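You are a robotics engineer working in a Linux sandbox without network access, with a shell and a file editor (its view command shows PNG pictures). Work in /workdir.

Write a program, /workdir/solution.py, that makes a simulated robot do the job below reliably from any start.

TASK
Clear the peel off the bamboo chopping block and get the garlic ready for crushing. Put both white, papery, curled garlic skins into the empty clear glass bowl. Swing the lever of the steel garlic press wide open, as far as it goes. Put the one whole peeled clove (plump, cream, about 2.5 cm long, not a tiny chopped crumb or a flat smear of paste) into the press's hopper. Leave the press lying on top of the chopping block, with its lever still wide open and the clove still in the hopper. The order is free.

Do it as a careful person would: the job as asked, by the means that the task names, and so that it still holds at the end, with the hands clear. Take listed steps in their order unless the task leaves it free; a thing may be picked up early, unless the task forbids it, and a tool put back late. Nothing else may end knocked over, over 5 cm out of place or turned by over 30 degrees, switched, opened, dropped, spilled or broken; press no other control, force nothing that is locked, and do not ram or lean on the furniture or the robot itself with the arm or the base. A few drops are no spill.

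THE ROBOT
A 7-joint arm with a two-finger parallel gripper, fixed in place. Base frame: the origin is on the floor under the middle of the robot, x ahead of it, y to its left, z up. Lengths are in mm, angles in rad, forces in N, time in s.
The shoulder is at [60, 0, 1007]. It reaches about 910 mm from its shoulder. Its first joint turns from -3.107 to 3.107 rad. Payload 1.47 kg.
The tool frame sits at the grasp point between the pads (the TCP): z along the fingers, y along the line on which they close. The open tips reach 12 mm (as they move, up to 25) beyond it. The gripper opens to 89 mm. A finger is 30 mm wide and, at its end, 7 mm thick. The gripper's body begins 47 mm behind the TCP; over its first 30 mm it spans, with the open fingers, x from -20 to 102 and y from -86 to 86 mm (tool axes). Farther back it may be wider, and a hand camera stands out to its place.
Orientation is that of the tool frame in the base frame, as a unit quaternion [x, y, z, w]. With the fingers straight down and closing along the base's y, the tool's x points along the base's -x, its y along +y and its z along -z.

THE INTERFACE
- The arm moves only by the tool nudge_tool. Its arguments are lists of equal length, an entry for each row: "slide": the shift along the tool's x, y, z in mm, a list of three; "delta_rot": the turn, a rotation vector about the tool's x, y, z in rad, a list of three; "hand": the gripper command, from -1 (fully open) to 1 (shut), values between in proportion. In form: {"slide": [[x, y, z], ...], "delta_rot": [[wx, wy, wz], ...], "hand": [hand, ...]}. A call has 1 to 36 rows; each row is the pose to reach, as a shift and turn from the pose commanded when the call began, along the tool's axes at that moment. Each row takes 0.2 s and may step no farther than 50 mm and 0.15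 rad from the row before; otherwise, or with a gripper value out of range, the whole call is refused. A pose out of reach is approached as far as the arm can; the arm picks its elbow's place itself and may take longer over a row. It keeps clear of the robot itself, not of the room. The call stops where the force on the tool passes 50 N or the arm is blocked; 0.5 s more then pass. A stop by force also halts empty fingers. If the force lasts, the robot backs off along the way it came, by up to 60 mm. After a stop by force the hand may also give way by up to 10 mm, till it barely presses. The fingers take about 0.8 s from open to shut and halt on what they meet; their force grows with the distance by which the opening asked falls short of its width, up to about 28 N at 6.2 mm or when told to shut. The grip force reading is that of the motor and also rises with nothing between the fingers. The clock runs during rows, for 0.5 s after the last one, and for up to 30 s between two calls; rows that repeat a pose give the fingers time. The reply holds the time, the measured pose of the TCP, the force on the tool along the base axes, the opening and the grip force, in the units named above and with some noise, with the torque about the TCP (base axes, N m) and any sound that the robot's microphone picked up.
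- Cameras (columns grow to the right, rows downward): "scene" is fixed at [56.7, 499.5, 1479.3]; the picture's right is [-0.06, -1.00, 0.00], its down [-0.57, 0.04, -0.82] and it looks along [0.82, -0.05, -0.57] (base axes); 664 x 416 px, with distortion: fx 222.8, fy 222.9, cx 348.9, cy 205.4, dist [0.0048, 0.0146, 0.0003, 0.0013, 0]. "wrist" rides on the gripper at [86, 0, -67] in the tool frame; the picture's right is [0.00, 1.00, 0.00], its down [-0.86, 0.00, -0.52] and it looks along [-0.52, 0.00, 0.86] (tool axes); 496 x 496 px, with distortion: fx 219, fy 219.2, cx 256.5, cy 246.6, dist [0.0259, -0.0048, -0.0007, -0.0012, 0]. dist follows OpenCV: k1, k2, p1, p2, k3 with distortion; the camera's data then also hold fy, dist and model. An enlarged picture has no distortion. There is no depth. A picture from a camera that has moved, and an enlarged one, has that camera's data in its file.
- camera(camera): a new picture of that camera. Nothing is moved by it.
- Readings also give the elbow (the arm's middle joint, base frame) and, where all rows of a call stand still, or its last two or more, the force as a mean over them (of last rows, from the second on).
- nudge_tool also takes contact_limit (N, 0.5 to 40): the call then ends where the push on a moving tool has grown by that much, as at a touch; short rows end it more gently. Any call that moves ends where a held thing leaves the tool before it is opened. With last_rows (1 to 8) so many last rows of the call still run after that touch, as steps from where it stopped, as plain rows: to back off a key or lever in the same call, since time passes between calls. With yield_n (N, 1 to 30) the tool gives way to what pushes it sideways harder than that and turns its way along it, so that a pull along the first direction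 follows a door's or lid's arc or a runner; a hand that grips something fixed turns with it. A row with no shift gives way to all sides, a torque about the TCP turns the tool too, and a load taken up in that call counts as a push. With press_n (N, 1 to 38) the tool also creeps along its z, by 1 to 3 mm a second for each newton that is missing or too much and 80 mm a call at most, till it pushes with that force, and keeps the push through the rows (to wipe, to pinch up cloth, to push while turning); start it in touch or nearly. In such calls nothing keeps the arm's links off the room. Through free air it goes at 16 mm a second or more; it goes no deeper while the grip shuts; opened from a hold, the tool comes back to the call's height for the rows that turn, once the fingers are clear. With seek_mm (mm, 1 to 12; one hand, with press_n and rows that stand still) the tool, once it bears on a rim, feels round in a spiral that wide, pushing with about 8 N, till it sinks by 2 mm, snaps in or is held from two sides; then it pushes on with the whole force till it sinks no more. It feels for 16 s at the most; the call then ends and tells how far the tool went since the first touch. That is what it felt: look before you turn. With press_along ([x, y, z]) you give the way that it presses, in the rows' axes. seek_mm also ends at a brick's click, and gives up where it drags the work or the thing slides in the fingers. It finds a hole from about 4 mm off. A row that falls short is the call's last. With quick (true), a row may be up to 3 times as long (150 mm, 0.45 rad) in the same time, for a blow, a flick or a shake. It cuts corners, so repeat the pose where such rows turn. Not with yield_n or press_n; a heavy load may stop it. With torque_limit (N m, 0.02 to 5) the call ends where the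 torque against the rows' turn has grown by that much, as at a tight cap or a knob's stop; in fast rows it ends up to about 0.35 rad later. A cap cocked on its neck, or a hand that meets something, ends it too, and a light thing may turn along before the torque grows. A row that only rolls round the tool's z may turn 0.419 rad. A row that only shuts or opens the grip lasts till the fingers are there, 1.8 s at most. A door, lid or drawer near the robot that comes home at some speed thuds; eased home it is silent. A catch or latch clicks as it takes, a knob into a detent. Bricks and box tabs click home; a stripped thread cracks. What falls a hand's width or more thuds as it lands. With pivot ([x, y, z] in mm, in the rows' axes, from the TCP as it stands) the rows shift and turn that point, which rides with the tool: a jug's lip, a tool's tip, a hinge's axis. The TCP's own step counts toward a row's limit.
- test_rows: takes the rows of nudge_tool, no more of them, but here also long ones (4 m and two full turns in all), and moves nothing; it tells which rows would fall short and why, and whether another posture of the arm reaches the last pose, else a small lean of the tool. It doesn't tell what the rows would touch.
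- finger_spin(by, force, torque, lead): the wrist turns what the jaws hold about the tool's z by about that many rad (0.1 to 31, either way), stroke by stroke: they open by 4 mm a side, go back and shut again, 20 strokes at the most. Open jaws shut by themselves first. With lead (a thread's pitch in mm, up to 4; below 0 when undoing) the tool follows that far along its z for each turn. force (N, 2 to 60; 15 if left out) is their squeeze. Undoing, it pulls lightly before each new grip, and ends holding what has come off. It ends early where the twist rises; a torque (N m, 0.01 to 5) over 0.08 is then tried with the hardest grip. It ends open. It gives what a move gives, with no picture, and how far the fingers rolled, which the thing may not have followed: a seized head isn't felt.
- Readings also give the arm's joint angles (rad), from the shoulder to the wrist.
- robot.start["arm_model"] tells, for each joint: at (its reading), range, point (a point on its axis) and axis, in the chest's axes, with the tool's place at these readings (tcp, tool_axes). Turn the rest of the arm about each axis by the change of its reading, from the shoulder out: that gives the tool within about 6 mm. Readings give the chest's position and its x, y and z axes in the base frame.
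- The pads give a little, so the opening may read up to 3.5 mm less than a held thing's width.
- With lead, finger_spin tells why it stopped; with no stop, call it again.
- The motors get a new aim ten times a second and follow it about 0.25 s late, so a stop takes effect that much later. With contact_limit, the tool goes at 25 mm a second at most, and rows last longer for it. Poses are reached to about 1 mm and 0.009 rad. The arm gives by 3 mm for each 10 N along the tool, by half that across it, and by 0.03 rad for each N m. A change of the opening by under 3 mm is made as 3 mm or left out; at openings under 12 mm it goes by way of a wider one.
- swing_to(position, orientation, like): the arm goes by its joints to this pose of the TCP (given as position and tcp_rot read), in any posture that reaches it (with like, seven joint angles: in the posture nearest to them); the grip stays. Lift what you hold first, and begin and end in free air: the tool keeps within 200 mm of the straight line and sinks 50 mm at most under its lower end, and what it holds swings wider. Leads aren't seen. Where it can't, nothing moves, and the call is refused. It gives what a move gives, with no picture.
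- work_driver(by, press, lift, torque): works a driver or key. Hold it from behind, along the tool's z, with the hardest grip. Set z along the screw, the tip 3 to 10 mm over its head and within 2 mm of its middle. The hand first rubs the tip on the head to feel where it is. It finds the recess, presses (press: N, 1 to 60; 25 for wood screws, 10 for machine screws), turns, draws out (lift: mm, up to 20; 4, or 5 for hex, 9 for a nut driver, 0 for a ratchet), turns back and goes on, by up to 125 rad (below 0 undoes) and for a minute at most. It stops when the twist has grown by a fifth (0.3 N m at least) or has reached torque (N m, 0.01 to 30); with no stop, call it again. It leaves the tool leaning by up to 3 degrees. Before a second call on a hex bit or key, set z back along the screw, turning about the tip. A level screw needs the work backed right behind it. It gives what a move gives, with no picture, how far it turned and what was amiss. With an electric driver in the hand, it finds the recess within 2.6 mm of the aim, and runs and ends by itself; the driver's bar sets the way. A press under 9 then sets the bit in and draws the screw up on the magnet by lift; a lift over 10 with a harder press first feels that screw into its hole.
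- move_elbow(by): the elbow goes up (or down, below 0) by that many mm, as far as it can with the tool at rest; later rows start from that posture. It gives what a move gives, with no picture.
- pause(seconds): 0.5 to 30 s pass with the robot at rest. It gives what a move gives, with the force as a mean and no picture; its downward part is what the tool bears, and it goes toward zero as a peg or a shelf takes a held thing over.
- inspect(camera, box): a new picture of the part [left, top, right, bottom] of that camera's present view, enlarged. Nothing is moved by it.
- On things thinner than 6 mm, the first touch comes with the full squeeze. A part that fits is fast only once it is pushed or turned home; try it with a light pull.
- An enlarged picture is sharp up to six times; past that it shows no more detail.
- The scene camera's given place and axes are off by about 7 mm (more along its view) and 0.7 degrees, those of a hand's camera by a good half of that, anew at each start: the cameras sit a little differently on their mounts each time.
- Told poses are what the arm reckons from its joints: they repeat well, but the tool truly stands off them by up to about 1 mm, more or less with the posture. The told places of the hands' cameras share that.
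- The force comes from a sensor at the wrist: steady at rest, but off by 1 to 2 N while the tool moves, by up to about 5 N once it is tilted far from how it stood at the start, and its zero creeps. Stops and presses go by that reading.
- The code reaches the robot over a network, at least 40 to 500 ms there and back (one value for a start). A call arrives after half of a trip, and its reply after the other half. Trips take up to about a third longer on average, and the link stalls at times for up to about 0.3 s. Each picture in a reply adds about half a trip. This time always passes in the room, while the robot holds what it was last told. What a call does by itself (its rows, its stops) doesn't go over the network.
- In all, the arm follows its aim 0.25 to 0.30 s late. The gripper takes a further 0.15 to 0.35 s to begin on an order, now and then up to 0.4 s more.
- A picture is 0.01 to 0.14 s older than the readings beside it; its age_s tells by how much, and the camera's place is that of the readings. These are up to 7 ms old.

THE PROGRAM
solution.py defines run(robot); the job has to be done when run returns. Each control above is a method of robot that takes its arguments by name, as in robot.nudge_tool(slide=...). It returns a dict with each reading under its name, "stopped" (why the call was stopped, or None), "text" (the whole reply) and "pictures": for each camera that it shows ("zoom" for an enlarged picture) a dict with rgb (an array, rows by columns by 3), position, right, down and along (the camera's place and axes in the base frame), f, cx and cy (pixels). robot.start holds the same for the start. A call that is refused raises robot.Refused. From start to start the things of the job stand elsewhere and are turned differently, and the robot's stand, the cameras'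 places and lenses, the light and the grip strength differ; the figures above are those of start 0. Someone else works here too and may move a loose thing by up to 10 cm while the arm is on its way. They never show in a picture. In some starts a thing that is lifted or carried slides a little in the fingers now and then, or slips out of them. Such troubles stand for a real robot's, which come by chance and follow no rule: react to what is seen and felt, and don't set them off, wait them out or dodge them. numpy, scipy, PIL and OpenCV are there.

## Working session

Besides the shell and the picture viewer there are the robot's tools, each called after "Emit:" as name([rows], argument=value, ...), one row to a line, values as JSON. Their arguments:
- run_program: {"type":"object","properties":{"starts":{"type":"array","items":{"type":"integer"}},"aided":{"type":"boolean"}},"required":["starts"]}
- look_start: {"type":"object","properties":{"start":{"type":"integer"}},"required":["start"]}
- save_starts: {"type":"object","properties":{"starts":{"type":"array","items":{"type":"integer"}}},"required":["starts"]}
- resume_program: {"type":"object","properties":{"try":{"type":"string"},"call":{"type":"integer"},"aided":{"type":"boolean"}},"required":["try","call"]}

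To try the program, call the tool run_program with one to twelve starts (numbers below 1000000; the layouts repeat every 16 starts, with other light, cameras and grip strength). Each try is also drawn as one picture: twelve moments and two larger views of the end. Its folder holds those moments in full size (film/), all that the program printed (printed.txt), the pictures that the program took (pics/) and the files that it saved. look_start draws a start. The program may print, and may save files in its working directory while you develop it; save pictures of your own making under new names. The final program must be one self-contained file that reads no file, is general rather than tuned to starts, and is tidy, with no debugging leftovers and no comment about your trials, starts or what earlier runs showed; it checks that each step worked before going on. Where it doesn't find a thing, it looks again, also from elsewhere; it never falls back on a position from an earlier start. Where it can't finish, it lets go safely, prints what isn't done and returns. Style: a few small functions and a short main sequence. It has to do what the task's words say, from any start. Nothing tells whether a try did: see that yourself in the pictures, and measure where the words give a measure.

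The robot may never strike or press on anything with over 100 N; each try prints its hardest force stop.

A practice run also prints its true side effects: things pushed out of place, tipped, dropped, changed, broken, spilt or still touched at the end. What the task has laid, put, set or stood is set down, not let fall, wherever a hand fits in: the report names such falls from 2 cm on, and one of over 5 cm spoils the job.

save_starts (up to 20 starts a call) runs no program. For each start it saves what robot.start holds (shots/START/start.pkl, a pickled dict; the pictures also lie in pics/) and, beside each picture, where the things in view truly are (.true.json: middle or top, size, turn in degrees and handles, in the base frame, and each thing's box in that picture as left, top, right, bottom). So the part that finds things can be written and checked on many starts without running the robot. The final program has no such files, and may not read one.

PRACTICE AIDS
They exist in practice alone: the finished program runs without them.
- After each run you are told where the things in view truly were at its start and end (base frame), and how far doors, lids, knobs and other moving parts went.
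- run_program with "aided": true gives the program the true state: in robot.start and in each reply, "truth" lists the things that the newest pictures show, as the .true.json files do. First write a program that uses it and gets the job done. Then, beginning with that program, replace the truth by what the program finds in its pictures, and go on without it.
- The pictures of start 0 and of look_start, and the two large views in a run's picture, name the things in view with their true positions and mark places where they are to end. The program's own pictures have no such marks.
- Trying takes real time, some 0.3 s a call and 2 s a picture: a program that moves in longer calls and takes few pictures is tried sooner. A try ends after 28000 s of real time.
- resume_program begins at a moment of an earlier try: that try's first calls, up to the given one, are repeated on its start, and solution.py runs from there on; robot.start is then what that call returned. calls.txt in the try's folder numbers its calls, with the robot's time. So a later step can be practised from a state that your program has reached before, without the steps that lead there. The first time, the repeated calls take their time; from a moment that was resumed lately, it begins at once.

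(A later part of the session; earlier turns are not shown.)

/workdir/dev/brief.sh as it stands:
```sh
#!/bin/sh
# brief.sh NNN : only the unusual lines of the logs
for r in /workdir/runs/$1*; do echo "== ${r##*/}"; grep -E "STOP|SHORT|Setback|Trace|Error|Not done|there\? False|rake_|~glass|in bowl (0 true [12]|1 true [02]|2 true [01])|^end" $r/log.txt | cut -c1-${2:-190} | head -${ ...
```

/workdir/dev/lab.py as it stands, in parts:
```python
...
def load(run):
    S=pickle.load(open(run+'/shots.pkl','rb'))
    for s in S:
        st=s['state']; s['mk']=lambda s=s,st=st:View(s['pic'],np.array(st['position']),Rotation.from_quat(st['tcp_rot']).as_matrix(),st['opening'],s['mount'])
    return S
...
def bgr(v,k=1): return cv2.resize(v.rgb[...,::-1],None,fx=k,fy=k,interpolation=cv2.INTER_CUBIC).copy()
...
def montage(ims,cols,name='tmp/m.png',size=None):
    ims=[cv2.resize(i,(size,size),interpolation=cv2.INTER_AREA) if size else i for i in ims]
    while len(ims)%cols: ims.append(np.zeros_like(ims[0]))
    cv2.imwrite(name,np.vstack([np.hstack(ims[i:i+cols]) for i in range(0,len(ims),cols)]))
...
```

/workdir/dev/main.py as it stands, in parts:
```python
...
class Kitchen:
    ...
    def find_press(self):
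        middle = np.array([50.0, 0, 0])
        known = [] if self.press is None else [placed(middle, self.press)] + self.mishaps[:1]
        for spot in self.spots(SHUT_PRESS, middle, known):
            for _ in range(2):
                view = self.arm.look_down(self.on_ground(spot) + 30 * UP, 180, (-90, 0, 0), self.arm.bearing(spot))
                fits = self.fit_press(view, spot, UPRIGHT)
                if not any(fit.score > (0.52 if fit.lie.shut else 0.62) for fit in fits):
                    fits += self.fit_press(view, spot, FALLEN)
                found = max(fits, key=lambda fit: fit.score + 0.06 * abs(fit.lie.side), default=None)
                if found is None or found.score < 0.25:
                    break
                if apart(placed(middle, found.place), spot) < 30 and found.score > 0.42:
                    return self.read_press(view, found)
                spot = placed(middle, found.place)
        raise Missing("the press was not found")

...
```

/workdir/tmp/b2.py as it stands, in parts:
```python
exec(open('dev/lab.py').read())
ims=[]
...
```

Emit:
run_program(starts=[2035,2036,2037,2038,2039,2040,2041,2042,2043,2044,2045,2046], aided=true)

```text
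start 2035: the program ran to its end; ended at 278 s after 147 calls; force stops 0; side effects: none; picture: runs/040_start2035/film.png
truly, at the start (base frame, mm): garlic skin middle [674.0, 280.0, 929.0], turned 65.0 degrees; glass scraps bowl middle [627.0, -132.0, 913.0], turned 85.0 degrees; garlic skin middle [560.0, 233.0, 931.0], turned -16.0 degrees; garlic press lever middle [441.0, -182.0, 916.0], turned to -0.0 degrees (shut 0.0, open 140.0); peeled garlic clove middle [517.0, 224.0, 930.0], turned -90.0 degrees; garlic press hopper top [498.0, -186.0, 885.0], turned 176.0 degrees; garlic press middle [435.0, -182.0, 901.0], turned 176.0 degrees; chopping block top top [518.0, 224.0, 923.0], turned -90.0 degrees; kitchen paper sheet middle [490.0, -430.0, 880.0], its own corners [[379.0, -326.0, 880.0], [391.0, -545.0, 880.0], [601.0, -534.0, 880.0], [589.0, -315.0, 880.0]], 100% lying open
truly, at the end (base frame, mm): garlic skin middle [648.0, -135.0, 891.0], turned 0.0 degrees; glass scraps bowl middle [627.0, -132.0, 913.0], turned 85.0 degrees; garlic skin middle [610.0, -128.0, 893.0], turned -3.0 degrees; garlic press lever middle [424.0, 429.0, 1012.0], turned to 140.0 degrees (shut 0.0, open 140.0); peeled garlic clove middle [489.0, 365.0, 935.0], turned -30.0 degrees; garlic press hopper top [486.0, 366.0, 927.0], turned -45.0 degrees; garlic press middle [530.0, 321.0, 944.0], turned -45.0 degrees; chopping block top top [518.0, 224.0, 923.0], turned -90.0 degrees; crumb of garlic middle [415.0, 283.0, 927.0], turned -90.0 degrees; crumb of garlic middle [404.0, 264.0, 925.0], turned -90.0 degrees; crumb of garlic middle [416.0, 248.0, 926.0], turned -90.0 degrees; garlic paste middle [360.0, 231.0, 924.0]; garlic paste middle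 [389.0, 202.0, 925.0]; garlic paste middle [372.0, 163.0, 925.0]; crumb of garlic middle [402.0, 118.0, 925.0], turned -90.0 degrees; bamboo chopping block middle [518.0, 224.0, 901.0], turned -90.0 degrees
truly, parts that move: garlic press lever turns from 0 (shut) to 140 (open) degrees: -0 at the start, -0 to 140 on the way, 140 at the end; salt mill top turns from 0 (shut) to 360 (open) degrees: 0 at the start, 0 to 0 on the way, 0 at the end; minus key slides from 0 (shut) to 2 (open) mm: -0 at the start, -0 to -0 on the way, -0 at the end; hob power key slides from 0 (shut) to 2 (open) mm: -0 at the start, -0 to -0 on the way, -0 at the end; plus key slides from 0 (shut) to 2 (open) mm: -0 at the start, -0 to -0 on the way, -0 at the end; front right zone key slides from 0 (shut) to 2 (open) mm: -0 at the start, -0 to -0 on the way, -0 at the end
Done: both skins in the bowl, the press on the block, the lever wide open, the clove in the hopper.
end 273s, 31 pictures, elbow (1096.9, 342.9) q [1.4 1.1 0.7 2.4 1.4 2.2 2.1] swings 22 89s

start 2036: the program ran to its end; ended at 291 s after 147 calls; force stops 0; side effects: none; picture: runs/040_start2036/film.png
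truly, at the start (base frame, mm): garlic skin middle [576.0, 123.0, 929.0], turned -41.0 degrees; glass scraps bowl middle [536.0, -205.0, 913.0], turned 70.0 degrees; garlic skin middle [426.0, 36.0, 931.0], turned 40.0 degrees; garlic press lever middle [366.0, -301.0, 916.0], turned to -0.0 degrees (shut 0.0, open 140.0); peeled garlic clove middle [467.0, 124.0, 930.0], turned -90.0 degrees; garlic press hopper top [364.0, -243.0, 885.0], turned -89.0 degrees; garlic press middle [366.0, -306.0, 901.0], turned -89.0 degrees; chopping block top top [468.0, 124.0, 923.0], turned -90.0 degrees
truly, at the end (base frame, mm): garlic skin middle [523.0, -200.0, 891.0], turned -5.0 degrees; glass scraps bowl middle [536.0, -205.0, 913.0], turned 70.0 degrees; garlic skin middle [555.0, -212.0, 893.0], turned -37.0 degrees; garlic press lever middle [302.0, 313.0, 1012.0], turned to 140.0 degrees (shut 0.0, open 140.0); peeled garlic clove middle [384.0, 272.0, 933.0], turned -7.0 degrees; garlic press hopper top [382.0, 275.0, 927.0], turned -25.0 degrees; garlic press middle [439.0, 248.0, 944.0], turned -25.0 degrees; chopping block top top [468.0, 124.0, 923.0], turned -90.0 degrees; garlic paste middle [310.0, 131.0, 924.0]; crumb of garlic middle [354.0, 164.0, 925.0], turned -90.0 degrees; crumb of garlic middle [366.0, 183.0, 927.0], turned -90.0 degrees; crumb of garlic middle [366.0, 148.0, 926.0], turned -90.0 degrees; garlic paste middle [339.0, 102.0, 925.0]; garlic paste middle [322.0, 63.0, 925.0]; crumb of garlic middle [328.0, 43.0, 925.0], turned -90.0 degrees; crumb of garlic middle [351.0, 18.0, 925.0], turned -90.0 degrees
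truly, parts that move: garlic press lever turns from 0 (shut) to 140 (open) degrees: -0 at the start, -0 to 140 on the way, 140 at the end; hob power key slides from 0 (shut) to 2 (open) mm: -0 at the start, -0 to -0 on the way, -0 at the end; minus key slides from 0 (shut) to 2 (open) mm: -0 at the start, -0 to -0 on the way, -0 at the end
Done: both skins in the bowl, the press on the block, the lever wide open, the clove in the hopper.
end 275s, 31 pictures, elbow (1108.9, 340.0) q [1.  1.3 1.  2.5 1.1 2.2 2.3] swings 22 94s

start 2037: the program ran to its end; ended at 307 s after 147 calls; force stops 0; side effects: none; picture: runs/040_start2037/film.png
truly, at the start (base frame, mm): garlic skin middle [645.0, 269.0, 929.0], turned -99.0 degrees; glass scraps bowl middle [631.0, -16.0, 913.0], turned 39.0 degrees; garlic skin middle [446.0, 177.0, 931.0], turned 130.0 degrees; garlic press lever middle [422.0, -163.0, 916.0], turned to -0.0 degrees (shut 0.0, open 140.0); peeled garlic clove middle [568.0, 324.0, 930.0], turned -90.0 degrees; garlic press hopper top [429.0, -106.0, 885.0], turned -98.0 degrees; garlic press middle [421.0, -168.0, 901.0], turned -98.0 degrees; chopping block top top [568.0, 324.0, 923.0], turned -90.0 degrees; crumb of garlic middle [452.0, 218.0, 925.0], turned -90.0 degrees; crumb of garlic middle [428.0, 243.0, 925.0], turned -90.0 degrees; garlic paste middle [422.0, 263.0, 925.0]; garlic paste middle [439.0, 301.0, 925.0]; garlic paste middle [410.0, 331.0, 924.0]; crumb of garlic middle [466.0, 348.0, 926.0], turned -90.0 degrees; crumb of garlic middle [454.0, 364.0, 925.0], turned -90.0 degrees; bamboo chopping block middle [568.0, 324.0, 901.0], turned -90.0 degrees
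truly, at the end (base frame, mm): garlic skin middle [647.0, -13.0, 891.0], turned -172.0 degrees; glass scraps bowl middle [631.0, -16.0, 913.0], turned 39.0 degrees; garlic skin middle [620.0, -15.0, 893.0], turned -174.0 degrees; garlic press lever middle [404.0, 382.0, 1012.0], turned to 140.0 degrees (shut 0.0, open 140.0); peeled garlic clove middle [455.0, 322.0, 939.0], turned -168.0 degrees; garlic press hopper top [465.0, 318.0, 928.0], turned -45.0 degrees; garlic press middle [510.0, 273.0, 944.0], turned -45.0 degrees; chopping block top top [568.0, 324.0, 923.0], turned -90.0 degrees; crumb of garlic middle [428.0, 243.0, 925.0], turned -90.0 degrees; garlic paste middle [422.0, 263.0, 925.0]; crumb of garlic middle [452.0, 218.0, 925.0], turned -90.0 degrees; garlic paste middle [439.0, 301.0, 925.0]; garlic paste middle [410.0, 331.0, 924.0]; crumb of garlic middle [467.0, 349.0, 926.0], turned -90.0 degrees; crumb of garlic middle [466.0, 383.0, 927.0], turned -90.0 degrees; bamboo chopping block middle [568.0, 324.0, 901.0], turned -90.0 degrees
truly, parts that move: garlic press lever turns from 0 (shut) to 140 (open) degrees: -0 at the start, -0 to 140 on the way, 140 at the end; top utensil unit drawer slides from 0 (shut) to 475 (open) mm: 0 at the start, 0 to 0 on the way, 0 at the end
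Done: both skins in the bowl, the press on the block, the lever wide open, the clove in the hopper.
end 302s, 31 pictures, elbow (1108.0, 337.9) q [1.3 1.2 0.5 2.5 1.4 2.4 2.1] swings 23 105s

start 2038: the program ran to its end; ended at 286 s after 171 calls; force stops 0; side effects: none; picture: runs/040_start2038/film.png
truly, at the start (base frame, mm): garlic skin middle [535.0, 63.0, 929.0], turned -13.0 degrees; glass scraps bowl middle [566.0, -281.0, 913.0], turned -179.0 degrees; garlic skin middle [664.0, -18.0, 931.0], turned 52.0 degrees; garlic press lever middle [407.0, -327.0, 916.0], turned to -0.0 degrees (shut 0.0, open 140.0); peeled garlic clove middle [517.0, 174.0, 930.0], turned -90.0 degrees; garlic press hopper top [423.0, -272.0, 885.0], turned -107.0 degrees; garlic press middle [405.0, -333.0, 901.0], turned -107.0 degrees; chopping block top top [518.0, 174.0, 923.0], turned -90.0 degrees
truly, at the end (base frame, mm): garlic skin middle [547.0, -270.0, 891.0], turned -12.0 degrees; glass scraps bowl middle [566.0, -281.0, 913.0], turned -179.0 degrees; garlic skin middle [585.0, -289.0, 893.0], turned -29.0 degrees; garlic press lever middle [450.0, 382.0, 1012.0], turned to 140.0 degrees (shut 0.0, open 140.0); peeled garlic clove middle [506.0, 315.0, 933.0], turned 171.0 degrees; garlic press hopper top [506.0, 314.0, 927.0], turned -50.0 degrees; garlic press middle [546.0, 266.0, 944.0], turned -50.0 degrees; chopping block top top [518.0, 174.0, 923.0], turned -90.0 degrees; crumb of garlic middle [415.0, 233.0, 927.0], turned -90.0 degrees; crumb of garlic middle [404.0, 214.0, 925.0], turned -90.0 degrees; crumb of garlic middle [416.0, 198.0, 926.0], turned -90.0 degrees; garlic paste middle [360.0, 181.0, 924.0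]; garlic paste middle [389.0, 152.0, 925.0]; garlic paste middle [372.0, 113.0, 925.0]; crumb of garlic middle [402.0, 68.0, 925.0], turned -90.0 degrees; bamboo chopping block middle [518.0, 174.0, 901.0], turned -90.0 degrees
truly, parts that move: garlic press lever turns from 0 (shut) to 140 (open) degrees: -0 at the start, -0 to 140 on the way, 140 at the end; top utensil unit drawer slides from 0 (shut) to 475 (open) mm: 0 at the start, 0 to 0 on the way, 0 at the end; second utensil unit drawer slides from 0 (shut) to 475 (open) mm: 0 at the start, 0 to 0 on the way, 0 at the end; hob power key slides from 0 (shut) to 2 (open) mm: -0 at the start, -0 to -0 on the way, -0 at the end; minus key slides from 0 (shut) to 2 (open) mm: -0 at the start, -0 to -0 on the way, -0 at the end; plus key slides from 0 (shut) to 2 (open) mm: -0 at the start, -0 to -0 on the way, -0 at the end; front right zone key slides from 0 (shut) to 2 (open) mm: -0 at the start, -0 to -0 on the way, -0 at the end; back right zone key slides from 0 (shut) to 2 (open) mm: -0 at the start, -0 to -0 on the way, -0 at the end
Setback: the thing slid away between the fingers.
Done: both skins in the bowl, the press on the block, the lever wide open, the clove in the hopper.
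end 282s, 36 pictures, elbow (1094.1, 342.8) q [1.4 1.1 0.6 2.4 1.3 2.2 2.1] swings 26 90s

start 2039: the program ran to its end; ended at 274 s after 146 calls; force stops 0; side effects: none; picture: runs/040_start2039/film.png
truly, at the start (base frame, mm): garlic skin middle [637.0, 218.0, 929.0], turned 59.0 degrees; glass scraps bowl middle [597.0, -72.0, 913.0], turned -62.0 degrees; garlic skin middle [559.0, 306.0, 931.0], turned -125.0 degrees; garlic press lever middle [445.0, -243.0, 916.0], turned to -0.0 degrees (shut 0.0, open 140.0); peeled garlic clove middle [518.0, 274.0, 930.0], turned -90.0 degrees; garlic press hopper top [390.0, -261.0, 885.0], turned 18.0 degrees; garlic press middle [450.0, -242.0, 901.0], turned 18.0 degrees; chopping block top top [518.0, 274.0, 923.0], turned -90.0 degrees; kitchen paper sheet middle [490.0, -380.0, 880.0], its own corners [[379.0, -276.0, 880.0], [391.0, -495.0, 880.0], [601.0, -484.0, 880.0], [589.0, -265.0, 880.0]], 100% lying open
truly, at the end (base frame, mm): garlic skin middle [587.0, -56.0, 892.0], turned -12.0 degrees; glass scraps bowl middle [604.0, -67.0, 913.0], turned -67.0 degrees; garlic skin middle [622.0, -71.0, 893.0], turned -179.0 degrees; garlic press lever middle [429.0, 63.0, 1012.0], turned to 140.0 degrees (shut 0.0, open 140.0); peeled garlic clove middle [439.0, 151.0, 935.0], turned -84.0 degrees; garlic press hopper top [438.0, 151.0, 927.0], turned 84.0 degrees; garlic press middle [445.0, 214.0, 944.0], turned 84.0 degrees; chopping block top top [518.0, 274.0, 923.0], turned -90.0 degrees; crumb of garlic middle [378.0, 193.0, 925.0], turned -90.0 degrees; crumb of garlic middle [402.0, 168.0, 925.0], turned -90.0 degrees; garlic paste middle [372.0, 213.0, 925.0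]; garlic paste middle [389.0, 252.0, 925.0]; garlic paste middle [360.0, 281.0, 924.0]; crumb of garlic middle [416.0, 298.0, 926.0], turned -90.0 degrees; crumb of garlic middle [404.0, 314.0, 925.0], turned -90.0 degrees; crumb of garlic middle [416.0, 333.0, 927.0], turned -90.0 degrees
truly, parts that move: garlic press lever turns from 0 (shut) to 140 (open) degrees: -0 at the start, -0 to 140 on the way, 140 at the end; top utensil unit drawer slides from 0 (shut) to 475 (open) mm: 0 at the start, 0 to 0 on the way, 0 at the end; second utensil unit drawer slides from 0 (shut) to 475 (open) mm: 0 at the start, 0 to 0 on the way, 0 at the end
Setback: what was carried slipped out.
Done: both skins in the bowl, the press on the block, the lever wide open, the clove in the hopper.
end 259s, 31 pictures, elbow (1124.0, 190.9) q [1.2 1.  1.4 2.4 0.6 2.2 2.3] swings 22 94s

start 2040: the program ran to its end; ended at 313 s after 168 calls; force stops 0; side effects: none; picture: runs/040_start2040/film.png
truly, at the start (base frame, mm): garlic skin middle [742.0, 164.0, 929.0], turned 16.0 degrees; glass scraps bowl middle [770.0, -50.0, 913.0], turned -90.0 degrees; garlic skin middle [754.0, 128.0, 931.0], turned 110.0 degrees; garlic press lever middle [600.0, -207.0, 916.0], turned to -0.0 degrees (shut 0.0, open 140.0); peeled garlic clove middle [668.0, 274.0, 930.0], turned -90.0 degrees; garlic press hopper top [600.0, -149.0, 885.0], turned -90.0 degrees; garlic press middle [600.0, -212.0, 901.0], turned -90.0 degrees; chopping block top top [668.0, 274.0, 923.0], turned -90.0 degrees; garlic paste middle [522.0, 213.0, 925.0]
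truly, at the end (base frame, mm): garlic skin middle [792.0, -51.0, 891.0], turned 14.0 degrees; glass scraps bowl middle [770.0, -50.0, 913.0], turned -90.0 degrees; garlic skin middle [758.0, -49.0, 893.0], turned -174.0 degrees; garlic press lever middle [625.0, 29.0, 1012.0], turned to 140.0 degrees (shut 0.0, open 140.0); peeled garlic clove middle [611.0, 114.0, 935.0], turned -52.0 degrees; garlic press hopper top [611.0, 116.0, 927.0], turned 99.0 degrees; garlic press middle [601.0, 179.0, 944.0], turned 99.0 degrees; chopping block top top [668.0, 274.0, 923.0], turned -90.0 degrees; crumb of garlic middle [552.0, 168.0, 925.0], turned -90.0 degrees; crumb of garlic middle [528.0, 193.0, 925.0], turned -90.0 degrees; garlic paste middle [522.0, 213.0, 925.0]; garlic paste middle [539.0, 251.0, 925.0]; garlic paste middle [510.0, 281.0, 924.0]; crumb of garlic middle [566.0, 298.0, 926.0], turned -90.0 degrees; crumb of garlic middle [554.0, 314.0, 925.0], turned -90.0 degrees; crumb of garlic middle [566.0, 333.0, 927.0], turned -90.0 degrees
truly, parts that move: garlic press lever turns from 0 (shut) to 140 (open) degrees: -0 at the start, -0 to 140 on the way, 140 at the end
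Done: both skins in the bowl, the press on the block, the lever wide open, the clove in the hopper.
end 309s, 36 pictures, elbow (1102.0, 217.9) q [1.1 1.1 0.6 2.2 1.3 2.2 2. ] swings 27 106s

start 2041: the program ran to its end; ended at 263 s after 148 calls; force stops 0; side effects: none; picture: runs/040_start2041/film.png
truly, at the start (base frame, mm): garlic skin middle [460.0, -26.0, 929.0], turned 38.0 degrees; glass scraps bowl middle [620.0, -150.0, 913.0], turned -90.0 degrees; garlic skin middle [628.0, 242.0, 931.0], turned -142.0 degrees; garlic press lever middle [476.0, -215.0, 916.0], turned to -0.0 degrees (shut 0.0, open 140.0); peeled garlic clove middle [517.0, 174.0, 930.0], turned -90.0 degrees; garlic press hopper top [499.0, -162.0, 885.0], turned -113.0 degrees; garlic press middle [474.0, -220.0, 901.0], turned -113.0 degrees; chopping block top top [518.0, 174.0, 923.0], turned -90.0 degrees; garlic paste middle [360.0, 181.0, 924.0]; garlic paste middle [372.0, 113.0, 925.0]; crumb of garlic middle [378.0, 93.0, 925.0], turned -90.0 degrees; garlic paste middle [389.0, 152.0, 925.0]; crumb of garlic middle [404.0, 214.0, 925.0], turned -90.0 degrees; crumb of garlic middle [416.0, 198.0, 926.0], turned -90.0 degrees; crumb of garlic middle [415.0, 233.0, 927.0], turned -90.0 degrees; bamboo chopping block middle [518.0, 174.0, 901.0], turned -90.0 degrees
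truly, at the end (base frame, mm): garlic skin middle [606.0, -146.0, 891.0], turned 2.0 degrees; glass scraps bowl middle [620.0, -150.0, 913.0], turned -90.0 degrees; garlic skin middle [640.0, -157.0, 893.0], turned 178.0 degrees; garlic press lever middle [451.0, 382.0, 1012.0], turned to 140.0 degrees (shut 0.0, open 140.0); peeled garlic clove middle [504.0, 317.0, 933.0], turned -68.0 degrees; garlic press hopper top [506.0, 314.0, 927.0], turned -51.0 degrees; garlic press middle [546.0, 264.0, 944.0], turned -51.0 degrees; chopping block top top [518.0, 174.0, 923.0], turned -90.0 degrees; crumb of garlic middle [416.0, 233.0, 927.0], turned -90.0 degrees; crumb of garlic middle [404.0, 214.0, 925.0], turned -90.0 degrees; crumb of garlic middle [416.0, 198.0, 926.0], turned -90.0 degrees; garlic paste middle [360.0, 181.0, 924.0]; garlic paste middle [389.0, 152.0, 925.0]; garlic paste middle [372.0, 113.0, 925.0]; bamboo chopping block middle [518.0, 174.0, 901.0], turned -90.0 degrees; crumb of garlic middle [402.0, 68.0, 925.0], turned -90.0 degrees
truly, parts that move: garlic press lever turns from 0 (shut) to 140 (open) degrees: -0 at the start, -0 to 140 on the way, 140 at the end; hob power key slides from 0 (shut) to 2 (open) mm: -0 at the start, -0 to -0 on the way, -0 at the end; minus key slides from 0 (shut) to 2 (open) mm: -0 at the start, -0 to -0 on the way, -0 at the end; plus key slides from 0 (shut) to 2 (open) mm: -0 at the start, -0 to -0 on the way, -0 at the end; front right zone key slides from 0 (shut) to 2 (open) mm: -0 at the start, -0 to -0 on the way, -0 at the end; back right zone key slides from 0 (shut) to 2 (open) mm: -0 at the start, -0 to -0 on the way, -0 at the end
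Done: both skins in the bowl, the press on the block, the lever wide open, the clove in the hopper.
end 258s, 31 pictures, elbow (1097.9, 340.9) q [1.4 1.1 0.4 2.4 1.3 2.3 2.1] swings 22 83s

start 2042: the program ran to its end; ended at 303 s after 171 calls; force stops 0; side effects: none; picture: runs/040_start2042/film.png
truly, at the start (base frame, mm): garlic skin middle [495.0, 187.0, 929.0], turned 110.0 degrees; glass scraps bowl middle [559.0, -265.0, 913.0], turned 165.0 degrees; garlic skin middle [618.0, 182.0, 931.0], turned 145.0 degrees; garlic press lever middle [376.0, -197.0, 916.0], turned to -0.0 degrees (shut 0.0, open 140.0); peeled garlic clove middle [467.0, 124.0, 930.0], turned -90.0 degrees; garlic press hopper top [419.0, -158.0, 885.0], turned -138.0 degrees; garlic press middle [372.0, -200.0, 901.0], turned -138.0 degrees; chopping block top top [468.0, 124.0, 923.0], turned -90.0 degrees; crumb of garlic middle [351.0, 18.0, 925.0], turned -90.0 degrees; crumb of garlic middle [328.0, 43.0, 925.0], turned -90.0 degrees; garlic paste middle [322.0, 63.0, 925.0]; garlic paste middle [339.0, 102.0, 925.0]; crumb of garlic middle [366.0, 148.0, 926.0], turned -90.0 degrees; garlic paste middle [310.0, 131.0, 924.0]; crumb of garlic middle [354.0, 164.0, 925.0], turned -90.0 degrees; crumb of garlic middle [365.0, 183.0, 927.0], turned -90.0 degrees
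truly, at the end (base frame, mm): garlic skin middle [562.0, -257.0, 891.0], turned 6.0 degrees; glass scraps bowl middle [571.0, -273.0, 913.0], turned 161.0 degrees; garlic skin middle [558.0, -273.0, 893.0], turned 175.0 degrees; garlic press lever middle [325.0, 308.0, 1012.0], turned to 140.0 degrees (shut 0.0, open 140.0); peeled garlic clove middle [405.0, 265.0, 933.0], turned 126.0 degrees; garlic press hopper top [401.0, 262.0, 927.0], turned -31.0 degrees; garlic press middle [455.0, 229.0, 944.0], turned -31.0 degrees; chopping block top top [468.0, 124.0, 923.0], turned -90.0 degrees; crumb of garlic middle [354.0, 164.0, 925.0], turned -90.0 degrees; crumb of garlic middle [366.0, 183.0, 927.0], turned -90.0 degrees; garlic paste middle [310.0, 131.0, 924.0]; crumb of garlic middle [366.0, 148.0, 926.0], turned -90.0 degrees; garlic paste middle [339.0, 102.0, 925.0]; garlic paste middle [322.0, 63.0, 925.0]; crumb of garlic middle [328.0, 43.0, 925.0], turned -90.0 degrees; crumb of garlic middle [351.0, 18.0, 925.0], turned -90.0 degrees
truly, parts that move: garlic press lever turns from 0 (shut) to 140 (open) degrees: -0 at the start, -0 to 140 on the way, 140 at the end; hob power key slides from 0 (shut) to 2 (open) mm: -0 at the start, -0 to -0 on the way, -0 at the end; salt mill top turns from 0 (shut) to 360 (open) degrees: 0 at the start, 0 to 0 on the way, 0 at the end; minus key slides from 0 (shut) to 2 (open) mm: -0 at the start, -0 to -0 on the way, -0 at the end
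Setback: the press is not between the fingers.
Setback: the fingers landed on the press.
Done: both skins in the bowl, the press on the block, the lever wide open, the clove in the hopper.
end 299s, 36 pictures, elbow (1107.8, 338.8) q [1.  1.3 1.  2.5 1.1 2.3 2.3] swings 24 94s

start 2043: the program ran to its end; ended at 312 s after 147 calls; force stops 0; side effects: none; picture: runs/040_start2043/film.png
truly, at the start (base frame, mm): garlic skin middle [563.0, 246.0, 929.0], turned 161.0 degrees; glass scraps bowl middle [652.0, -240.0, 913.0], turned -124.0 degrees; garlic skin middle [479.0, 128.0, 931.0], turned -49.0 degrees; garlic press lever middle [461.0, -351.0, 916.0], turned to -0.0 degrees (shut 0.0, open 140.0); peeled garlic clove middle [567.0, 174.0, 930.0], turned -90.0 degrees; garlic press hopper top [474.0, -295.0, 885.0], turned -103.0 degrees; garlic press middle [460.0, -356.0, 901.0], turned -103.0 degrees; chopping block top top [568.0, 174.0, 923.0], turned -90.0 degrees; garlic paste middle [422.0, 113.0, 925.0]; garlic paste middle [439.0, 151.0, 925.0]; garlic paste middle [410.0, 181.0, 924.0]; crumb of garlic middle [466.0, 198.0, 926.0], turned -90.0 degrees; crumb of garlic middle [454.0, 214.0, 925.0], turned -90.0 degrees; crumb of garlic middle [465.0, 233.0, 927.0], turned -90.0 degrees
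truly, at the end (base frame, mm): garlic skin middle [664.0, -243.0, 891.0], turned 169.0 degrees; glass scraps bowl middle [652.0, -240.0, 913.0], turned -124.0 degrees; garlic press lever middle [502.0, 377.0, 1012.0], turned to 140.0 degrees (shut 0.0, open 140.0); peeled garlic clove middle [555.0, 305.0, 935.0], turned -41.0 degrees; garlic press hopper top [552.0, 304.0, 927.0], turned -55.0 degrees; garlic press middle [588.0, 252.0, 944.0], turned -55.0 degrees; chopping block top top [568.0, 174.0, 923.0], turned -90.0 degrees; crumb of garlic middle [466.0, 233.0, 927.0], turned -90.0 degrees; crumb of garlic middle [454.0, 214.0, 925.0], turned -90.0 degrees; crumb of garlic middle [466.0, 198.0, 926.0], turned -90.0 degrees; garlic paste middle [410.0, 181.0, 924.0]; garlic paste middle [439.0, 151.0, 925.0]; garlic paste middle [422.0, 113.0, 925.0]; crumb of garlic middle [452.0, 68.0, 925.0], turned -90.0 degrees; bamboo chopping block middle [568.0, 174.0, 901.0], turned -90.0 degrees; hob power key middle [495.0, 545.0, 885.0], slid to -0.0 (shut 0.0, open 2.0)
truly, parts that move: garlic press lever turns from 0 (shut) to 140 (open) degrees: -0 at the start, -0 to 140 on the way, 140 at the end; top utensil unit drawer slides from 0 (shut) to 475 (open) mm: 0 at the start, 0 to 0 on the way, 0 at the end; dial turns from 0 (shut) to 355 (open) degrees: 0 at the start, 0 to 0 on the way, 0 at the end; second utensil unit drawer slides from 0 (shut) to 475 (open) mm: 0 at the start, 0 to 0 on the way, 0 at the end; hob power key slides from 0 (shut) to 2 (open) mm: -0 at the start, -0 to -0 on the way, -0 at the end; minus key slides from 0 (shut) to 2 (open) mm: -0 at the start, -0 to -0 on the way, -0 at the end; plus key slides from 0 (shut) to 2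 (open) mm: -0 at the start, -0 to -0 on the way, -0 at the end; front right zone key slides from 0 (shut) to 2 (open) mm: -0 at the start, -0 to -0 on the way, -0 at the end
Done: both skins in the bowl, the press on the block, the lever wide open, the clove in the hopper.
end 307s, 31 pictures, elbow (1105.9, 336.9) q [1.4 1.1 0.5 2.4 1.1 2.1 2.1] swings 23 106s

start 2044: the program ran to its end; ended at 278 s after 147 calls; force stops 0; side effects: none; picture: runs/040_start2044/film.png
truly, at the start (base frame, mm): garlic skin middle [628.0, -33.0, 929.0], turned 144.0 degrees; glass scraps bowl middle [709.0, -230.0, 913.0], turned -114.0 degrees; garlic skin middle [578.0, -1.0, 931.0], turned -89.0 degrees; garlic press lever middle [497.0, -294.0, 916.0], turned to -0.0 degrees (shut 0.0, open 140.0); peeled garlic clove middle [617.0, 174.0, 930.0], turned -90.0 degrees; garlic press hopper top [474.0, -347.0, 885.0], turned 67.0 degrees; garlic press middle [499.0, -289.0, 901.0], turned 67.0 degrees; chopping block top top [618.0, 174.0, 923.0], turned -90.0 degrees; garlic paste middle [472.0, 113.0, 925.0]; crumb of garlic middle [478.0, 93.0, 925.0], turned -90.0 degrees; garlic paste middle [460.0, 181.0, 924.0]; garlic paste middle [489.0, 151.0, 925.0]; crumb of garlic middle [516.0, 198.0, 926.0], turned -90.0 degrees; crumb of garlic middle [504.0, 214.0, 925.0], turned -90.0 degrees; crumb of garlic middle [515.0, 233.0, 927.0], turned -90.0 degrees; bamboo chopping block middle [618.0, 174.0, 901.0], turned -90.0 degrees
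truly, at the end (base frame, mm): garlic skin middle [724.0, -231.0, 891.0], turned -165.0 degrees; glass scraps bowl middle [709.0, -230.0, 913.0], turned -114.0 degrees; garlic skin middle [699.0, -227.0, 894.0], turned 167.0 degrees; garlic press lever middle [532.0, -39.0, 1012.0], turned to 140.0 degrees (shut 0.0, open 140.0); peeled garlic clove middle [543.0, 49.0, 935.0], turned -98.0 degrees; garlic press hopper top [541.0, 49.0, 927.0], turned 84.0 degrees; garlic press middle [548.0, 112.0, 944.0], turned 84.0 degrees; chopping block top top [618.0, 174.0, 923.0], turned -90.0 degrees; crumb of garlic middle [478.0, 93.0, 925.0], turned -90.0 degrees; garlic paste middle [472.0, 113.0, 925.0]; crumb of garlic middle [502.0, 68.0, 925.0], turned -90.0 degrees; garlic paste middle [489.0, 151.0, 925.0]; garlic paste middle [460.0, 181.0, 924.0]; crumb of garlic middle [516.0, 198.0, 926.0], turned -90.0 degrees; crumb of garlic middle [504.0, 214.0, 925.0], turned -90.0 degrees; crumb of garlic middle [516.0, 233.0, 927.0], turned -90.0 degrees
truly, parts that move: garlic press lever turns from 0 (shut) to 140 (open) degrees: -0 at the start, -0 to 140 on the way, 140 at the end; top utensil unit drawer slides from 0 (shut) to 475 (open) mm: 0 at the start, 0 to 0 on the way, 0 at the end; second utensil unit drawer slides from 0 (shut) to 475 (open) mm: 0 at the start, 0 to 0 on the way, 0 at the end
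Done: both skins in the bowl, the press on the block, the lever wide open, the clove in the hopper.
end 273s, 31 pictures, elbow (1101.0, 241.1) q [1.  1.1 0.8 2.3 1.4 2.4 2.1] swings 23 96s

start 2045: the program ran to its end; ended at 339 s after 177 calls; force stops 0; side effects: none; picture: runs/040_start2045/film.png
truly, at the start (base frame, mm): garlic skin middle [579.0, 380.0, 929.0], turned 29.0 degrees; glass scraps bowl middle [557.0, -56.0, 913.0], turned 93.0 degrees; garlic skin middle [518.0, 100.0, 931.0], turned -33.0 degrees; garlic press lever middle [560.0, -265.0, 917.0], turned to -0.0 degrees (shut 0.0, open 140.0); peeled garlic clove middle [518.0, 274.0, 930.0], turned -90.0 degrees; garlic press hopper top [513.0, -297.0, 885.0], turned 34.0 degrees; garlic press middle [565.0, -262.0, 901.0], turned 34.0 degrees; chopping block top top [518.0, 274.0, 923.0], turned -90.0 degrees; kitchen paper sheet middle [490.0, -380.0, 880.0], its own corners [[379.0, -276.0, 880.0], [391.0, -495.0, 880.0], [600.0, -484.0, 880.0], [589.0, -265.0, 880.0]], 100% lying open
truly, at the end (base frame, mm): garlic skin middle [578.0, -56.0, 892.0], turned 19.0 degrees; glass scraps bowl middle [557.0, -56.0, 913.0], turned 93.0 degrees; garlic skin middle [541.0, -55.0, 893.0], turned 3.0 degrees; garlic press lever middle [341.0, 483.0, 1012.0], turned to 140.0 degrees (shut 0.0, open 140.0); peeled garlic clove middle [409.0, 435.0, 934.0], turned 62.0 degrees; garlic press hopper top [413.0, 430.0, 927.0], turned -36.0 degrees; garlic press middle [463.0, 393.0, 944.0], turned -36.0 degrees; chopping block top top [518.0, 274.0, 923.0], turned -90.0 degrees; garlic paste middle [360.0, 281.0, 924.0]; crumb of garlic middle [403.0, 315.0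, 925.0], turned -90.0 degrees; crumb of garlic middle [409.0, 306.0, 926.0], turned -86.0 degrees; crumb of garlic middle [399.0, 356.0, 927.0], turned -59.0 degrees; garlic paste middle [389.0, 252.0, 925.0]; garlic paste middle [372.0, 213.0, 925.0]; crumb of garlic middle [378.0, 193.0, 925.0], turned -90.0 degrees; crumb of garlic middle [402.0, 168.0, 925.0], turned -90.0 degrees
truly, parts that move: garlic press lever turns from 0 (shut) to 140 (open) degrees: -0 at the start, -0 to 140 on the way, 140 at the end; minus key slides from 0 (shut) to 2 (open) mm: -0 at the start, -0 to -0 on the way, -0 at the end; dial turns from 0 (shut) to 355 (open) degrees: 0 at the start, 0 to 0 on the way, 0 at the end; hob power key slides from 0 (shut) to 2 (open) mm: -0 at the start, -0 to -0 on the way, -0 at the end; plus key slides from 0 (shut) to 2 (open) mm: -0 at the start, -0 to -0 on the way, -0 at the end
Setback: the clove is gone.
Done: both skins in the bowl, the press on the block, the lever wide open, the clove in the hopper.
end 335s, 40 pictures, elbow (1103.9, 45.0) q [1.6 1.1 0.7 2.3 1.4 2.2 2.5] swings 31 126s

start 2046: the program ran to its end; ended at 318 s after 175 calls; force stops 0; side effects: none; picture: runs/040_start2046/film.png
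truly, at the start (base frame, mm): garlic skin middle [474.0, -37.0, 929.0], turned -147.0 degrees; glass scraps bowl middle [577.0, -188.0, 913.0], turned -88.0 degrees; garlic skin middle [623.0, 151.0, 931.0], turned 0.0 degrees; garlic press lever middle [496.0, -374.0, 917.0], turned to -0.0 degrees (shut 0.0, open 140.0); peeled garlic clove middle [517.0, 124.0, 930.0], turned -90.0 degrees; garlic press hopper top [457.0, -417.0, 885.0], turned 48.0 degrees; garlic press middle [499.0, -370.0, 901.0], turned 48.0 degrees; chopping block top top [518.0, 124.0, 923.0], turned -90.0 degrees
truly, at the end (base frame, mm): garlic skin middle [597.0, -199.0, 891.0], turned 149.0 degrees; glass scraps bowl middle [577.0, -188.0, 913.0], turned -88.0 degrees; garlic skin middle [561.0, -183.0, 893.0], turned -12.0 degrees; garlic press lever middle [470.0, 333.0, 1012.0], turned to 140.0 degrees (shut 0.0, open 140.0); peeled garlic clove middle [520.0, 263.0, 933.0], turned -18.0 degrees; garlic press hopper top [521.0, 261.0, 927.0], turned -55.0 degrees; garlic press middle [557.0, 209.0, 944.0], turned -55.0 degrees; chopping block top top [518.0, 124.0, 923.0], turned -90.0 degrees; crumb of garlic middle [416.0, 183.0, 927.0], turned -90.0 degrees; crumb of garlic middle [404.0, 164.0, 925.0], turned -90.0 degrees; crumb of garlic middle [416.0, 148.0, 926.0], turned -90.0 degrees; garlic paste middle [360.0, 131.0, 924.0]; garlic paste middle [389.0, 102.0, 925.0]; garlic paste middle [372.0, 63.0, 925.0]; bamboo chopping block middle [518.0, 124.0, 901.0], turned -90.0 degrees; crumb of garlic middle [401.0, 18.0, 925.0], turned -90.0 degrees
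truly, parts that move: garlic press lever turns from 0 (shut) to 140 (open) degrees: -0 at the start, -0 to 140 on the way, 140 at the end; hob power key slides from 0 (shut) to 2 (open) mm: -0 at the start, -0 to -0 on the way, -0 at the end; minus key slides from 0 (shut) to 2 (open) mm: -0 at the start, -0 to -0 on the way, -0 at the end; plus key slides from 0 (shut) to 2 (open) mm: -0 at the start, -0 to -0 on the way, -0 at the end; front right zone key slides from 0 (shut) to 2 (open) mm: -0 at the start, -0 to -0 on the way, -0 at the end; back right zone key slides from 0 (shut) to 2 (open) mm: -0 at the start, -0 to -0 on the way, -0 at the end; front left zone key slides from 0 (shut) to 2 (open) mm: -0 at the start, -0 to -0 on the way, -0 at the end
Setback: what was carried slipped out.
Done: both skins in the bowl, the press on the block, the lever wide open, the clove in the hopper.
end 313s, 36 pictures, elbow (1107.1, 333.0) q [1.3 1.1 0.6 2.4 1.3 2.3 2.2] swings 27 105s
```

```bash
cd /workdir; dev/brief.sh 040 170 14
```

```text
== 040_start2035
end 273s, 31 pictures, elbow (1096.9, 342.9) q [1.4 1.1 0.7 2.4 1.4 2.2 2.1] swings 22 89s
== 040_start2036
end 275s, 31 pictures, elbow (1108.9, 340.0) q [1.  1.3 1.  2.5 1.1 2.2 2.3] swings 22 94s
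== 040_start2037
end 302s, 31 pictures, elbow (1108.0, 337.9) q [1.3 1.2 0.5 2.5 1.4 2.4 2.1] swings 23 105s
== 040_start2038
      STOP row 3: the held thing left the tool; the commande [540.  62. 950.] 17.2 2.9
Setback: the thing slid away between the fingers.
end 282s, 36 pictures, elbow (1094.1, 342.8) q [1.4 1.1 0.6 2.4 1.3 2.2 2.1] swings 26 90s
== 040_start2039
      STOP row 4: the held thing left the tool; the commande [583. -70. 950.] 15.1 0.1
Setback: what was carried slipped out.
      ~glass scraps bowl now (604.0, -67.0, 913.0) [(-67.0, 0)]
end 259s, 31 pictures, elbow (1124.0, 190.9) q [1.2 1.  1.4 2.4 0.6 2.2 2.3] swings 22 94s
== 040_start2040
[65s #37] rake_closer
end 309s, 36 pictures, elbow (1102.0, 217.9) q [1.1 1.1 0.6 2.2 1.3 2.2 2. ] swings 27 106s
== 040_start2041
end 258s, 31 pictures, elbow (1097.9, 340.9) q [1.4 1.1 0.4 2.4 1.3 2.3 2.1] swings 22 83s
== 040_start2042
Setback: the press is not between the fingers.
Setback: the fingers landed on the press.
      ~glass scraps bowl now (571.0, -273.0, 913.0) [(161.0, 0)]
end 299s, 36 pictures, elbow (1107.8, 338.8) q [1.  1.3 1.  2.5 1.1 2.3 2.3] swings 24 94s
== 040_start2043
end 307s, 31 pictures, elbow (1105.9, 336.9) q [1.4 1.1 0.5 2.4 1.1 2.1 2.1] swings 23 106s
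== 040_start2044
      STOP row 11: the held thing left the tool; the command [ 721. -235.  918.] 14.4 2.3
end 273s, 31 pictures, elbow (1101.0, 241.1) q [1.  1.1 0.8 2.3 1.4 2.4 2.1] swings 23 96s
== 040_start2045
      STOP row 27: the held thing left the tool; the command [450. 222. 986.] 21.3 24.8
Setback: the clove is gone.
end 335s, 40 pictures, elbow (1103.9, 45.0) q [1.6 1.1 0.7 2.3 1.4 2.2 2.5] swings 31 126s
== 040_start2046
      STOP row 10: the held thing left the tool; the command [600. -90. 980.] 9.9 0.1
Setback: what was carried slipped out.
end 313s, 36 pictures, elbow (1107.1, 333.0) q [1.3 1.1 0.6 2.4 1.3 2.3 2.2] swings 27 105s
```

```bash
cd /workdir; for s in 2042 2045 2039; do echo == $s; cut -c1-170 runs/040_start$s/log.txt | grep -v "^   bowl\|   bit " | awk '/in bowl 2/{f=1} f' | head -40; done; echo == 2043;  grep "in bowl\|~garlic skin" runs/040_start2043/log.txt; echo == 2037; tail -12 runs/040_start2037/log.txt
cat > tmp/c.py <<'E'
exec(open('dev/lab.py').read())
ims=[]
for r in sorted(glob.glob('runs/040_*')):
    S=load(r); s=[s for s in S if s['tag']=='read_press'][-1]; ims.append(bgr(s['mk']())[100:-100,100:-100]); cv2.putText(ims[-1],r[-4:],(5,30),0,1,(0,255,255),2)
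montage(ims,6,size=260)
E
python3 tmp/c.py
```

```text
== 2042
   in bowl 2 true 2
      REFUSED swing_to it found no way there; nothing moved
   press [ 437.42 -140.82  880.08    3.88] 0.62 0.43 lie 0 0 lever 0 loaded False err [-0.4  0.4] 0.6deg true lever -0.0 tilt 0
[141s #86] move_press [377.87 274.47 923.08   5.74]
   there? True 0.42 [-1.   -3.25  0.   -0.01] err [2.5 1.8] -0.2deg true lever -0.0 tilt 0
Setback: the press is not between the fingers.
      REFUSED swing_to it found no way there; nothing moved
      ~garlic press now (417.0, -258.0, 901.0) [(-144.0, 0)]
      REFUSED swing_to it found no way there; nothing moved
   press [ 487.77 -206.04  880.08    3.78] 0.61 0.39 lie 0 0 lever 0 loaded False err [0.2 0.1] 0.5deg true lever -0.0 tilt 0
[169s #98] move_press [377.87 274.47 923.08   5.74]
   there? True 0.42 [-0.5  -2.75  0.   -0.01] err [2.2 1.7] -0.3deg true lever -0.0 tilt 0
Setback: the fingers landed on the press.
      REFUSED swing_to it found no way there; nothing moved
      ~glass scraps bowl now (571.0, -273.0, 913.0) [(161.0, 0)]
      ~garlic skin now (558.0, -273.0, 893.0) [(175.0, 0)]
      ~garlic skin now (562.0, -257.0, 891.0) [(6.0, 0)]
   press [ 481.35 -198.06  880.08    3.88] 0.62 0.41 lie 0 0 lever 0 loaded False err [ 0.5 -0.3] 0.2deg true lever -0.0 tilt 0
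[189s #107] move_press [377.87 274.47 923.08   5.74]
   there? True 0.4 [-0.25 -3.5   0.   -0.01] err [3.  1.8] -0.5deg true lever -0.0 tilt 0
   lower 0.5 [404.5 258.6 929.6] lean 0.1 q7 -1.997 open 33.9 27.7
      ~garlic press now (453.0, 229.0, 944.0) [(-31.0, 0)]
   press [378.47 274.96 923.08   5.74] 0.67 0.55 lie 0 0 lever 0 loaded False err [0.4 0.2] -0.1deg true lever -0.0 tilt 0
[222s #122] swing_lever
   there? True 0.57 [-0.75  1.    0.   -0.01] err [-0.7  0.4] -0.5deg true lever -0.0 tilt 0
   press [379.77 273.85 923.08   5.74] 0.65 0.4 lie 0 0 lever 140 loaded False err [ 0.4 -1.1] -0.0deg true lever 140.0 tilt 0
[252s #135] load_clove
[252s #135] straddle
   lower -0.6 [469.2 123.9 922.5] lean 0.0 q7 1.845 open 33.2 0.0
   pinch 13.6 17.1 9.5 z 924.6
      ~peeled garlic clove now (393.0, 209.0, 967.0) [(-32.0, 0)]
   there? True 0.77 [ 0.75 -0.5   0.    0.01] err [ 1.3 -0.9] 0.6deg true lever 140.0 tilt 0
   lower 1.0 [401.4 261.  953.1] lean 0.3 q7 1.176 open 17.1 16.7
      ~peeled garlic clove now (405.0, 265.0, 933.0) [(126.0, 129)]
   press [379.61 274.08 923.08   5.74] 0.69 0.41 lie 0 0 lever 140 loaded True err [ 0.1 -1. ] -0.0deg true lever 140.0 tilt 0
Done: both skins in the bowl, the press on the block, the lever wide open, the clove in the hopper.
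end 299s, 36 pictures, elbow (1107.8, 338.8) q [1.  1.3 1.  2.5 1.1 2.3 2.3] swings 24 94s
== 2045
   in bowl 2 true 2
   press [ 490.36 -309.66  880.37    0.59] 0.54 0.39 lie 0 0 lever 0 loaded False err [-0.6  2. ] -0.0deg true lever -0.0 tilt 0
[158s #88] move_press [397.92 442.8  923.37   5.65]
   there? True 0.53 [ 1.25 -2.25  0.    0.02] err [-0.8 -0.2] 0.9deg true lever -0.0 tilt 0
      STOP row 27: the held thing left the tool; the command [450. 222. 986.] 21.3 24.8
   lower 31.2 [423.1 425.3 960.6] lean 0.2 q7 1.651 open 20.6 24.9
      ~garlic press now (474.0, 387.0, 944.0) [(-36.0, 0)]
      ~peeled garlic clove now (525.0, 373.0, 930.0) [(-80.0, 0)]
   press [402.37 439.66 923.37   5.65] 0.63 0.58 lie 0 0 lever 0 loaded False err [-0.9 -0. ] -0.5deg true lever -0.0 tilt 0
[197s #103] swing_lever
   there? True 0.53 [0. 0. 0. 0.] err [-0.9 -0. ] -0.5deg true lever -0.0 tilt 0
   press [399.58 438.19 923.37   5.65] 0.72 0.4 lie 0 0 lever 138 loaded False err [-1.4 -1.8] 0.7deg true lever 140.0 tilt 0
[230s #116] load_clove
[230s #116] straddle
Setback: the clove is gone.
   press [399.64 438.1  923.37   5.65] 0.72 0.4 lie 0 0 lever 138 loaded False err [-1.3 -1.8] 0.7deg true lever 140.0 tilt 0
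[277s #142] load_clove
[277s #142] straddle
   lower -2.1 [529.7 386.3 921.3] lean 0.2 q7 2.515 open 41.3 0.1
   pinch 13.1 18.5 13.6 z 923.5
      ~peeled garlic clove now (479.0, 444.0, 969.0) [(-6.0, 1)]
   there? True 0.77 [ 4.5   2.25  0.   -0.02] err [0.9 2.2] -0.5deg true lever 140.0 tilt 0
   lower 0.5 [411.9 429.3 952.9] lean 0.1 q7 1.494 open 18.5 12.1
      ~garlic press now (463.0, 393.0, 944.0) [(-36.0, 0)]
      ~peeled garlic clove now (409.0, 435.0, 934.0) [(62.0, 123)]
   press [389.69 444.01 923.37   5.65] 0.71 0.4 lie 0 0 lever 138 loaded True err [-1.3 -2.2] -0.2deg true lever 140.0 tilt 0
Done: both skins in the bowl, the press on the block, the lever wide open, the clove in the hopper.
end 335s, 40 pictures, elbow (1103.9, 45.0) q [1.6 1.1 0.7 2.3 1.4 2.2 2.5] swings 31 126s
== 2039
   in bowl 2 true 2
      REFUSED swing_to it found no way there; nothing moved
   press [ 365.72 -267.56  880.16    0.32] 0.61 0.4 lie 0 0 lever 0 loaded False err [0.2 1.5] 0.1deg true lever -0.0 tilt 1
[138s #85] move_press [437.13 123.56 923.16   1.48]
   there? True 0.56 [-0.5   0.    0.   -0.01] err [-0.3  1.3] -0.6deg true lever -0.0 tilt 1
   lower 0.8 [439.4 154.6 930. ] lean 0.4 q7 -1.176 open 34.0 28.1
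      ~glass scraps bowl now (604.0, -67.0, 913.0) [(-67.0, 0)]
      ~garlic press now (445.0, 211.0, 944.0) [(85.0, 0)]
      ~garlic skin now (587.0, -56.0, 892.0) [(-12.0, 139)]
      ~garlic skin now (622.0, -71.0, 893.0) [(-179.0, 0)]
   press [435.71 124.6  923.16   1.47] 0.62 0.4 lie 0 0 lever 0 loaded False err [0.5 1.1] -0.6deg true lever -0.0 tilt 0
[170s #100] swing_lever
   there? True 0.6 [1.   0.25 0.   0.01] err [0.8 0.2] -0.3deg true lever -0.0 tilt 0
   press [433.87 126.86 923.16   1.46] 0.53 0.31 lie 0 0 lever 138 loaded False err [-0.4  2.1] -0.1deg true lever 140.0 tilt 0
[200s #113] load_clove
[200s #113] straddle
   lower -0.4 [517.4 275.6 922.8] lean 0.4 q7 -1.056 open 33.2 0.1
   pinch 13.6 17.3 12.2 z 924.7
      ~peeled garlic clove now (488.0, 164.0, 968.0) [(-96.0, 4)]
   there? True 0.7 [2.25 1.25 0.   0.02] err [1.1 0.4] 1.0deg true lever 140.0 tilt 0
   lower 1.1 [436.4 151.5 953.3] lean 0.2 q7 -1.075 open 16.7 10.6
      ~peeled garlic clove now (439.0, 151.0, 935.0) [(-84.0, 0)]
   press [433.92 129.08 923.16   1.46] 0.54 0.42 lie 0 0 lever 142 loaded True err [2.8 2.2] -0.4deg true lever 140.0 tilt 0
Done: both skins in the bowl, the press on the block, the lever wide open, the clove in the hopper.
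end 259s, 31 pictures, elbow (1124.0, 190.9) q [1.2 1.  1.4 2.4 0.6 2.2 2.3] swings 22 94s
== 2043
   in bowl 0 true 0
      ~garlic skin now (663.0, -243.0, 962.0) [(168.0, 1)]
      ~garlic skin now (663.0, -243.0, 891.0) [(169.0, 0)]
   in bowl 1 true 1
      ~garlic skin now (636.0, -235.0, 961.0) [(-9.0, 0)]
      ~garlic skin now (628.0, -234.0, 894.0) [(-4.0, 11)]
   in bowl 2 true 2
== 2037
[243s #115] straddle
   bit clove [568. 326. 923.] [26.19 18.46  0.17 -0.05  0.03] sc 17.3 mf 0.1 clove [0.1 1.6] 1
   bit clove [569. 326. 923.] [27.67 18.38  0.07 -0.04  0.04] sc 20.2 mf 1.0 clove [0.6 1.7] 1
   lower 0.3 [568.7 325.  923.6] lean 0.3 q7 2.122 open 33.2 0.3
   pinch 13.6 17.2 8.8 z 925.0
      ~peeled garlic clove now (518.0, 338.0, 967.0) [(-46.0, 0)]
   there? True 0.73 [ 1.75 -0.25  0.   -0.02] err [0.2 1.2] -0.4deg true lever 140.0 tilt 1
   lower 1.5 [466.9 318.3 953.8] lean 0.3 q7 1.471 open 17.2 15.2
      ~peeled garlic clove now (455.0, 322.0, 939.0) [(-168.0, 65)]
   press [447.71 336.93 923.34   5.49] 0.68 0.36 lie 0 0 lever 138 loaded True err [-0.9  0.4] -0.2deg true lever 140.0 tilt 1
Done: both skins in the bowl, the press on the block, the lever wide open, the clove in the hopper.
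end 302s, 31 pictures, elbow (1108.0, 337.9) q [1.3 1.2 0.5 2.5 1.4 2.4 2.1] swings 23 105s
```

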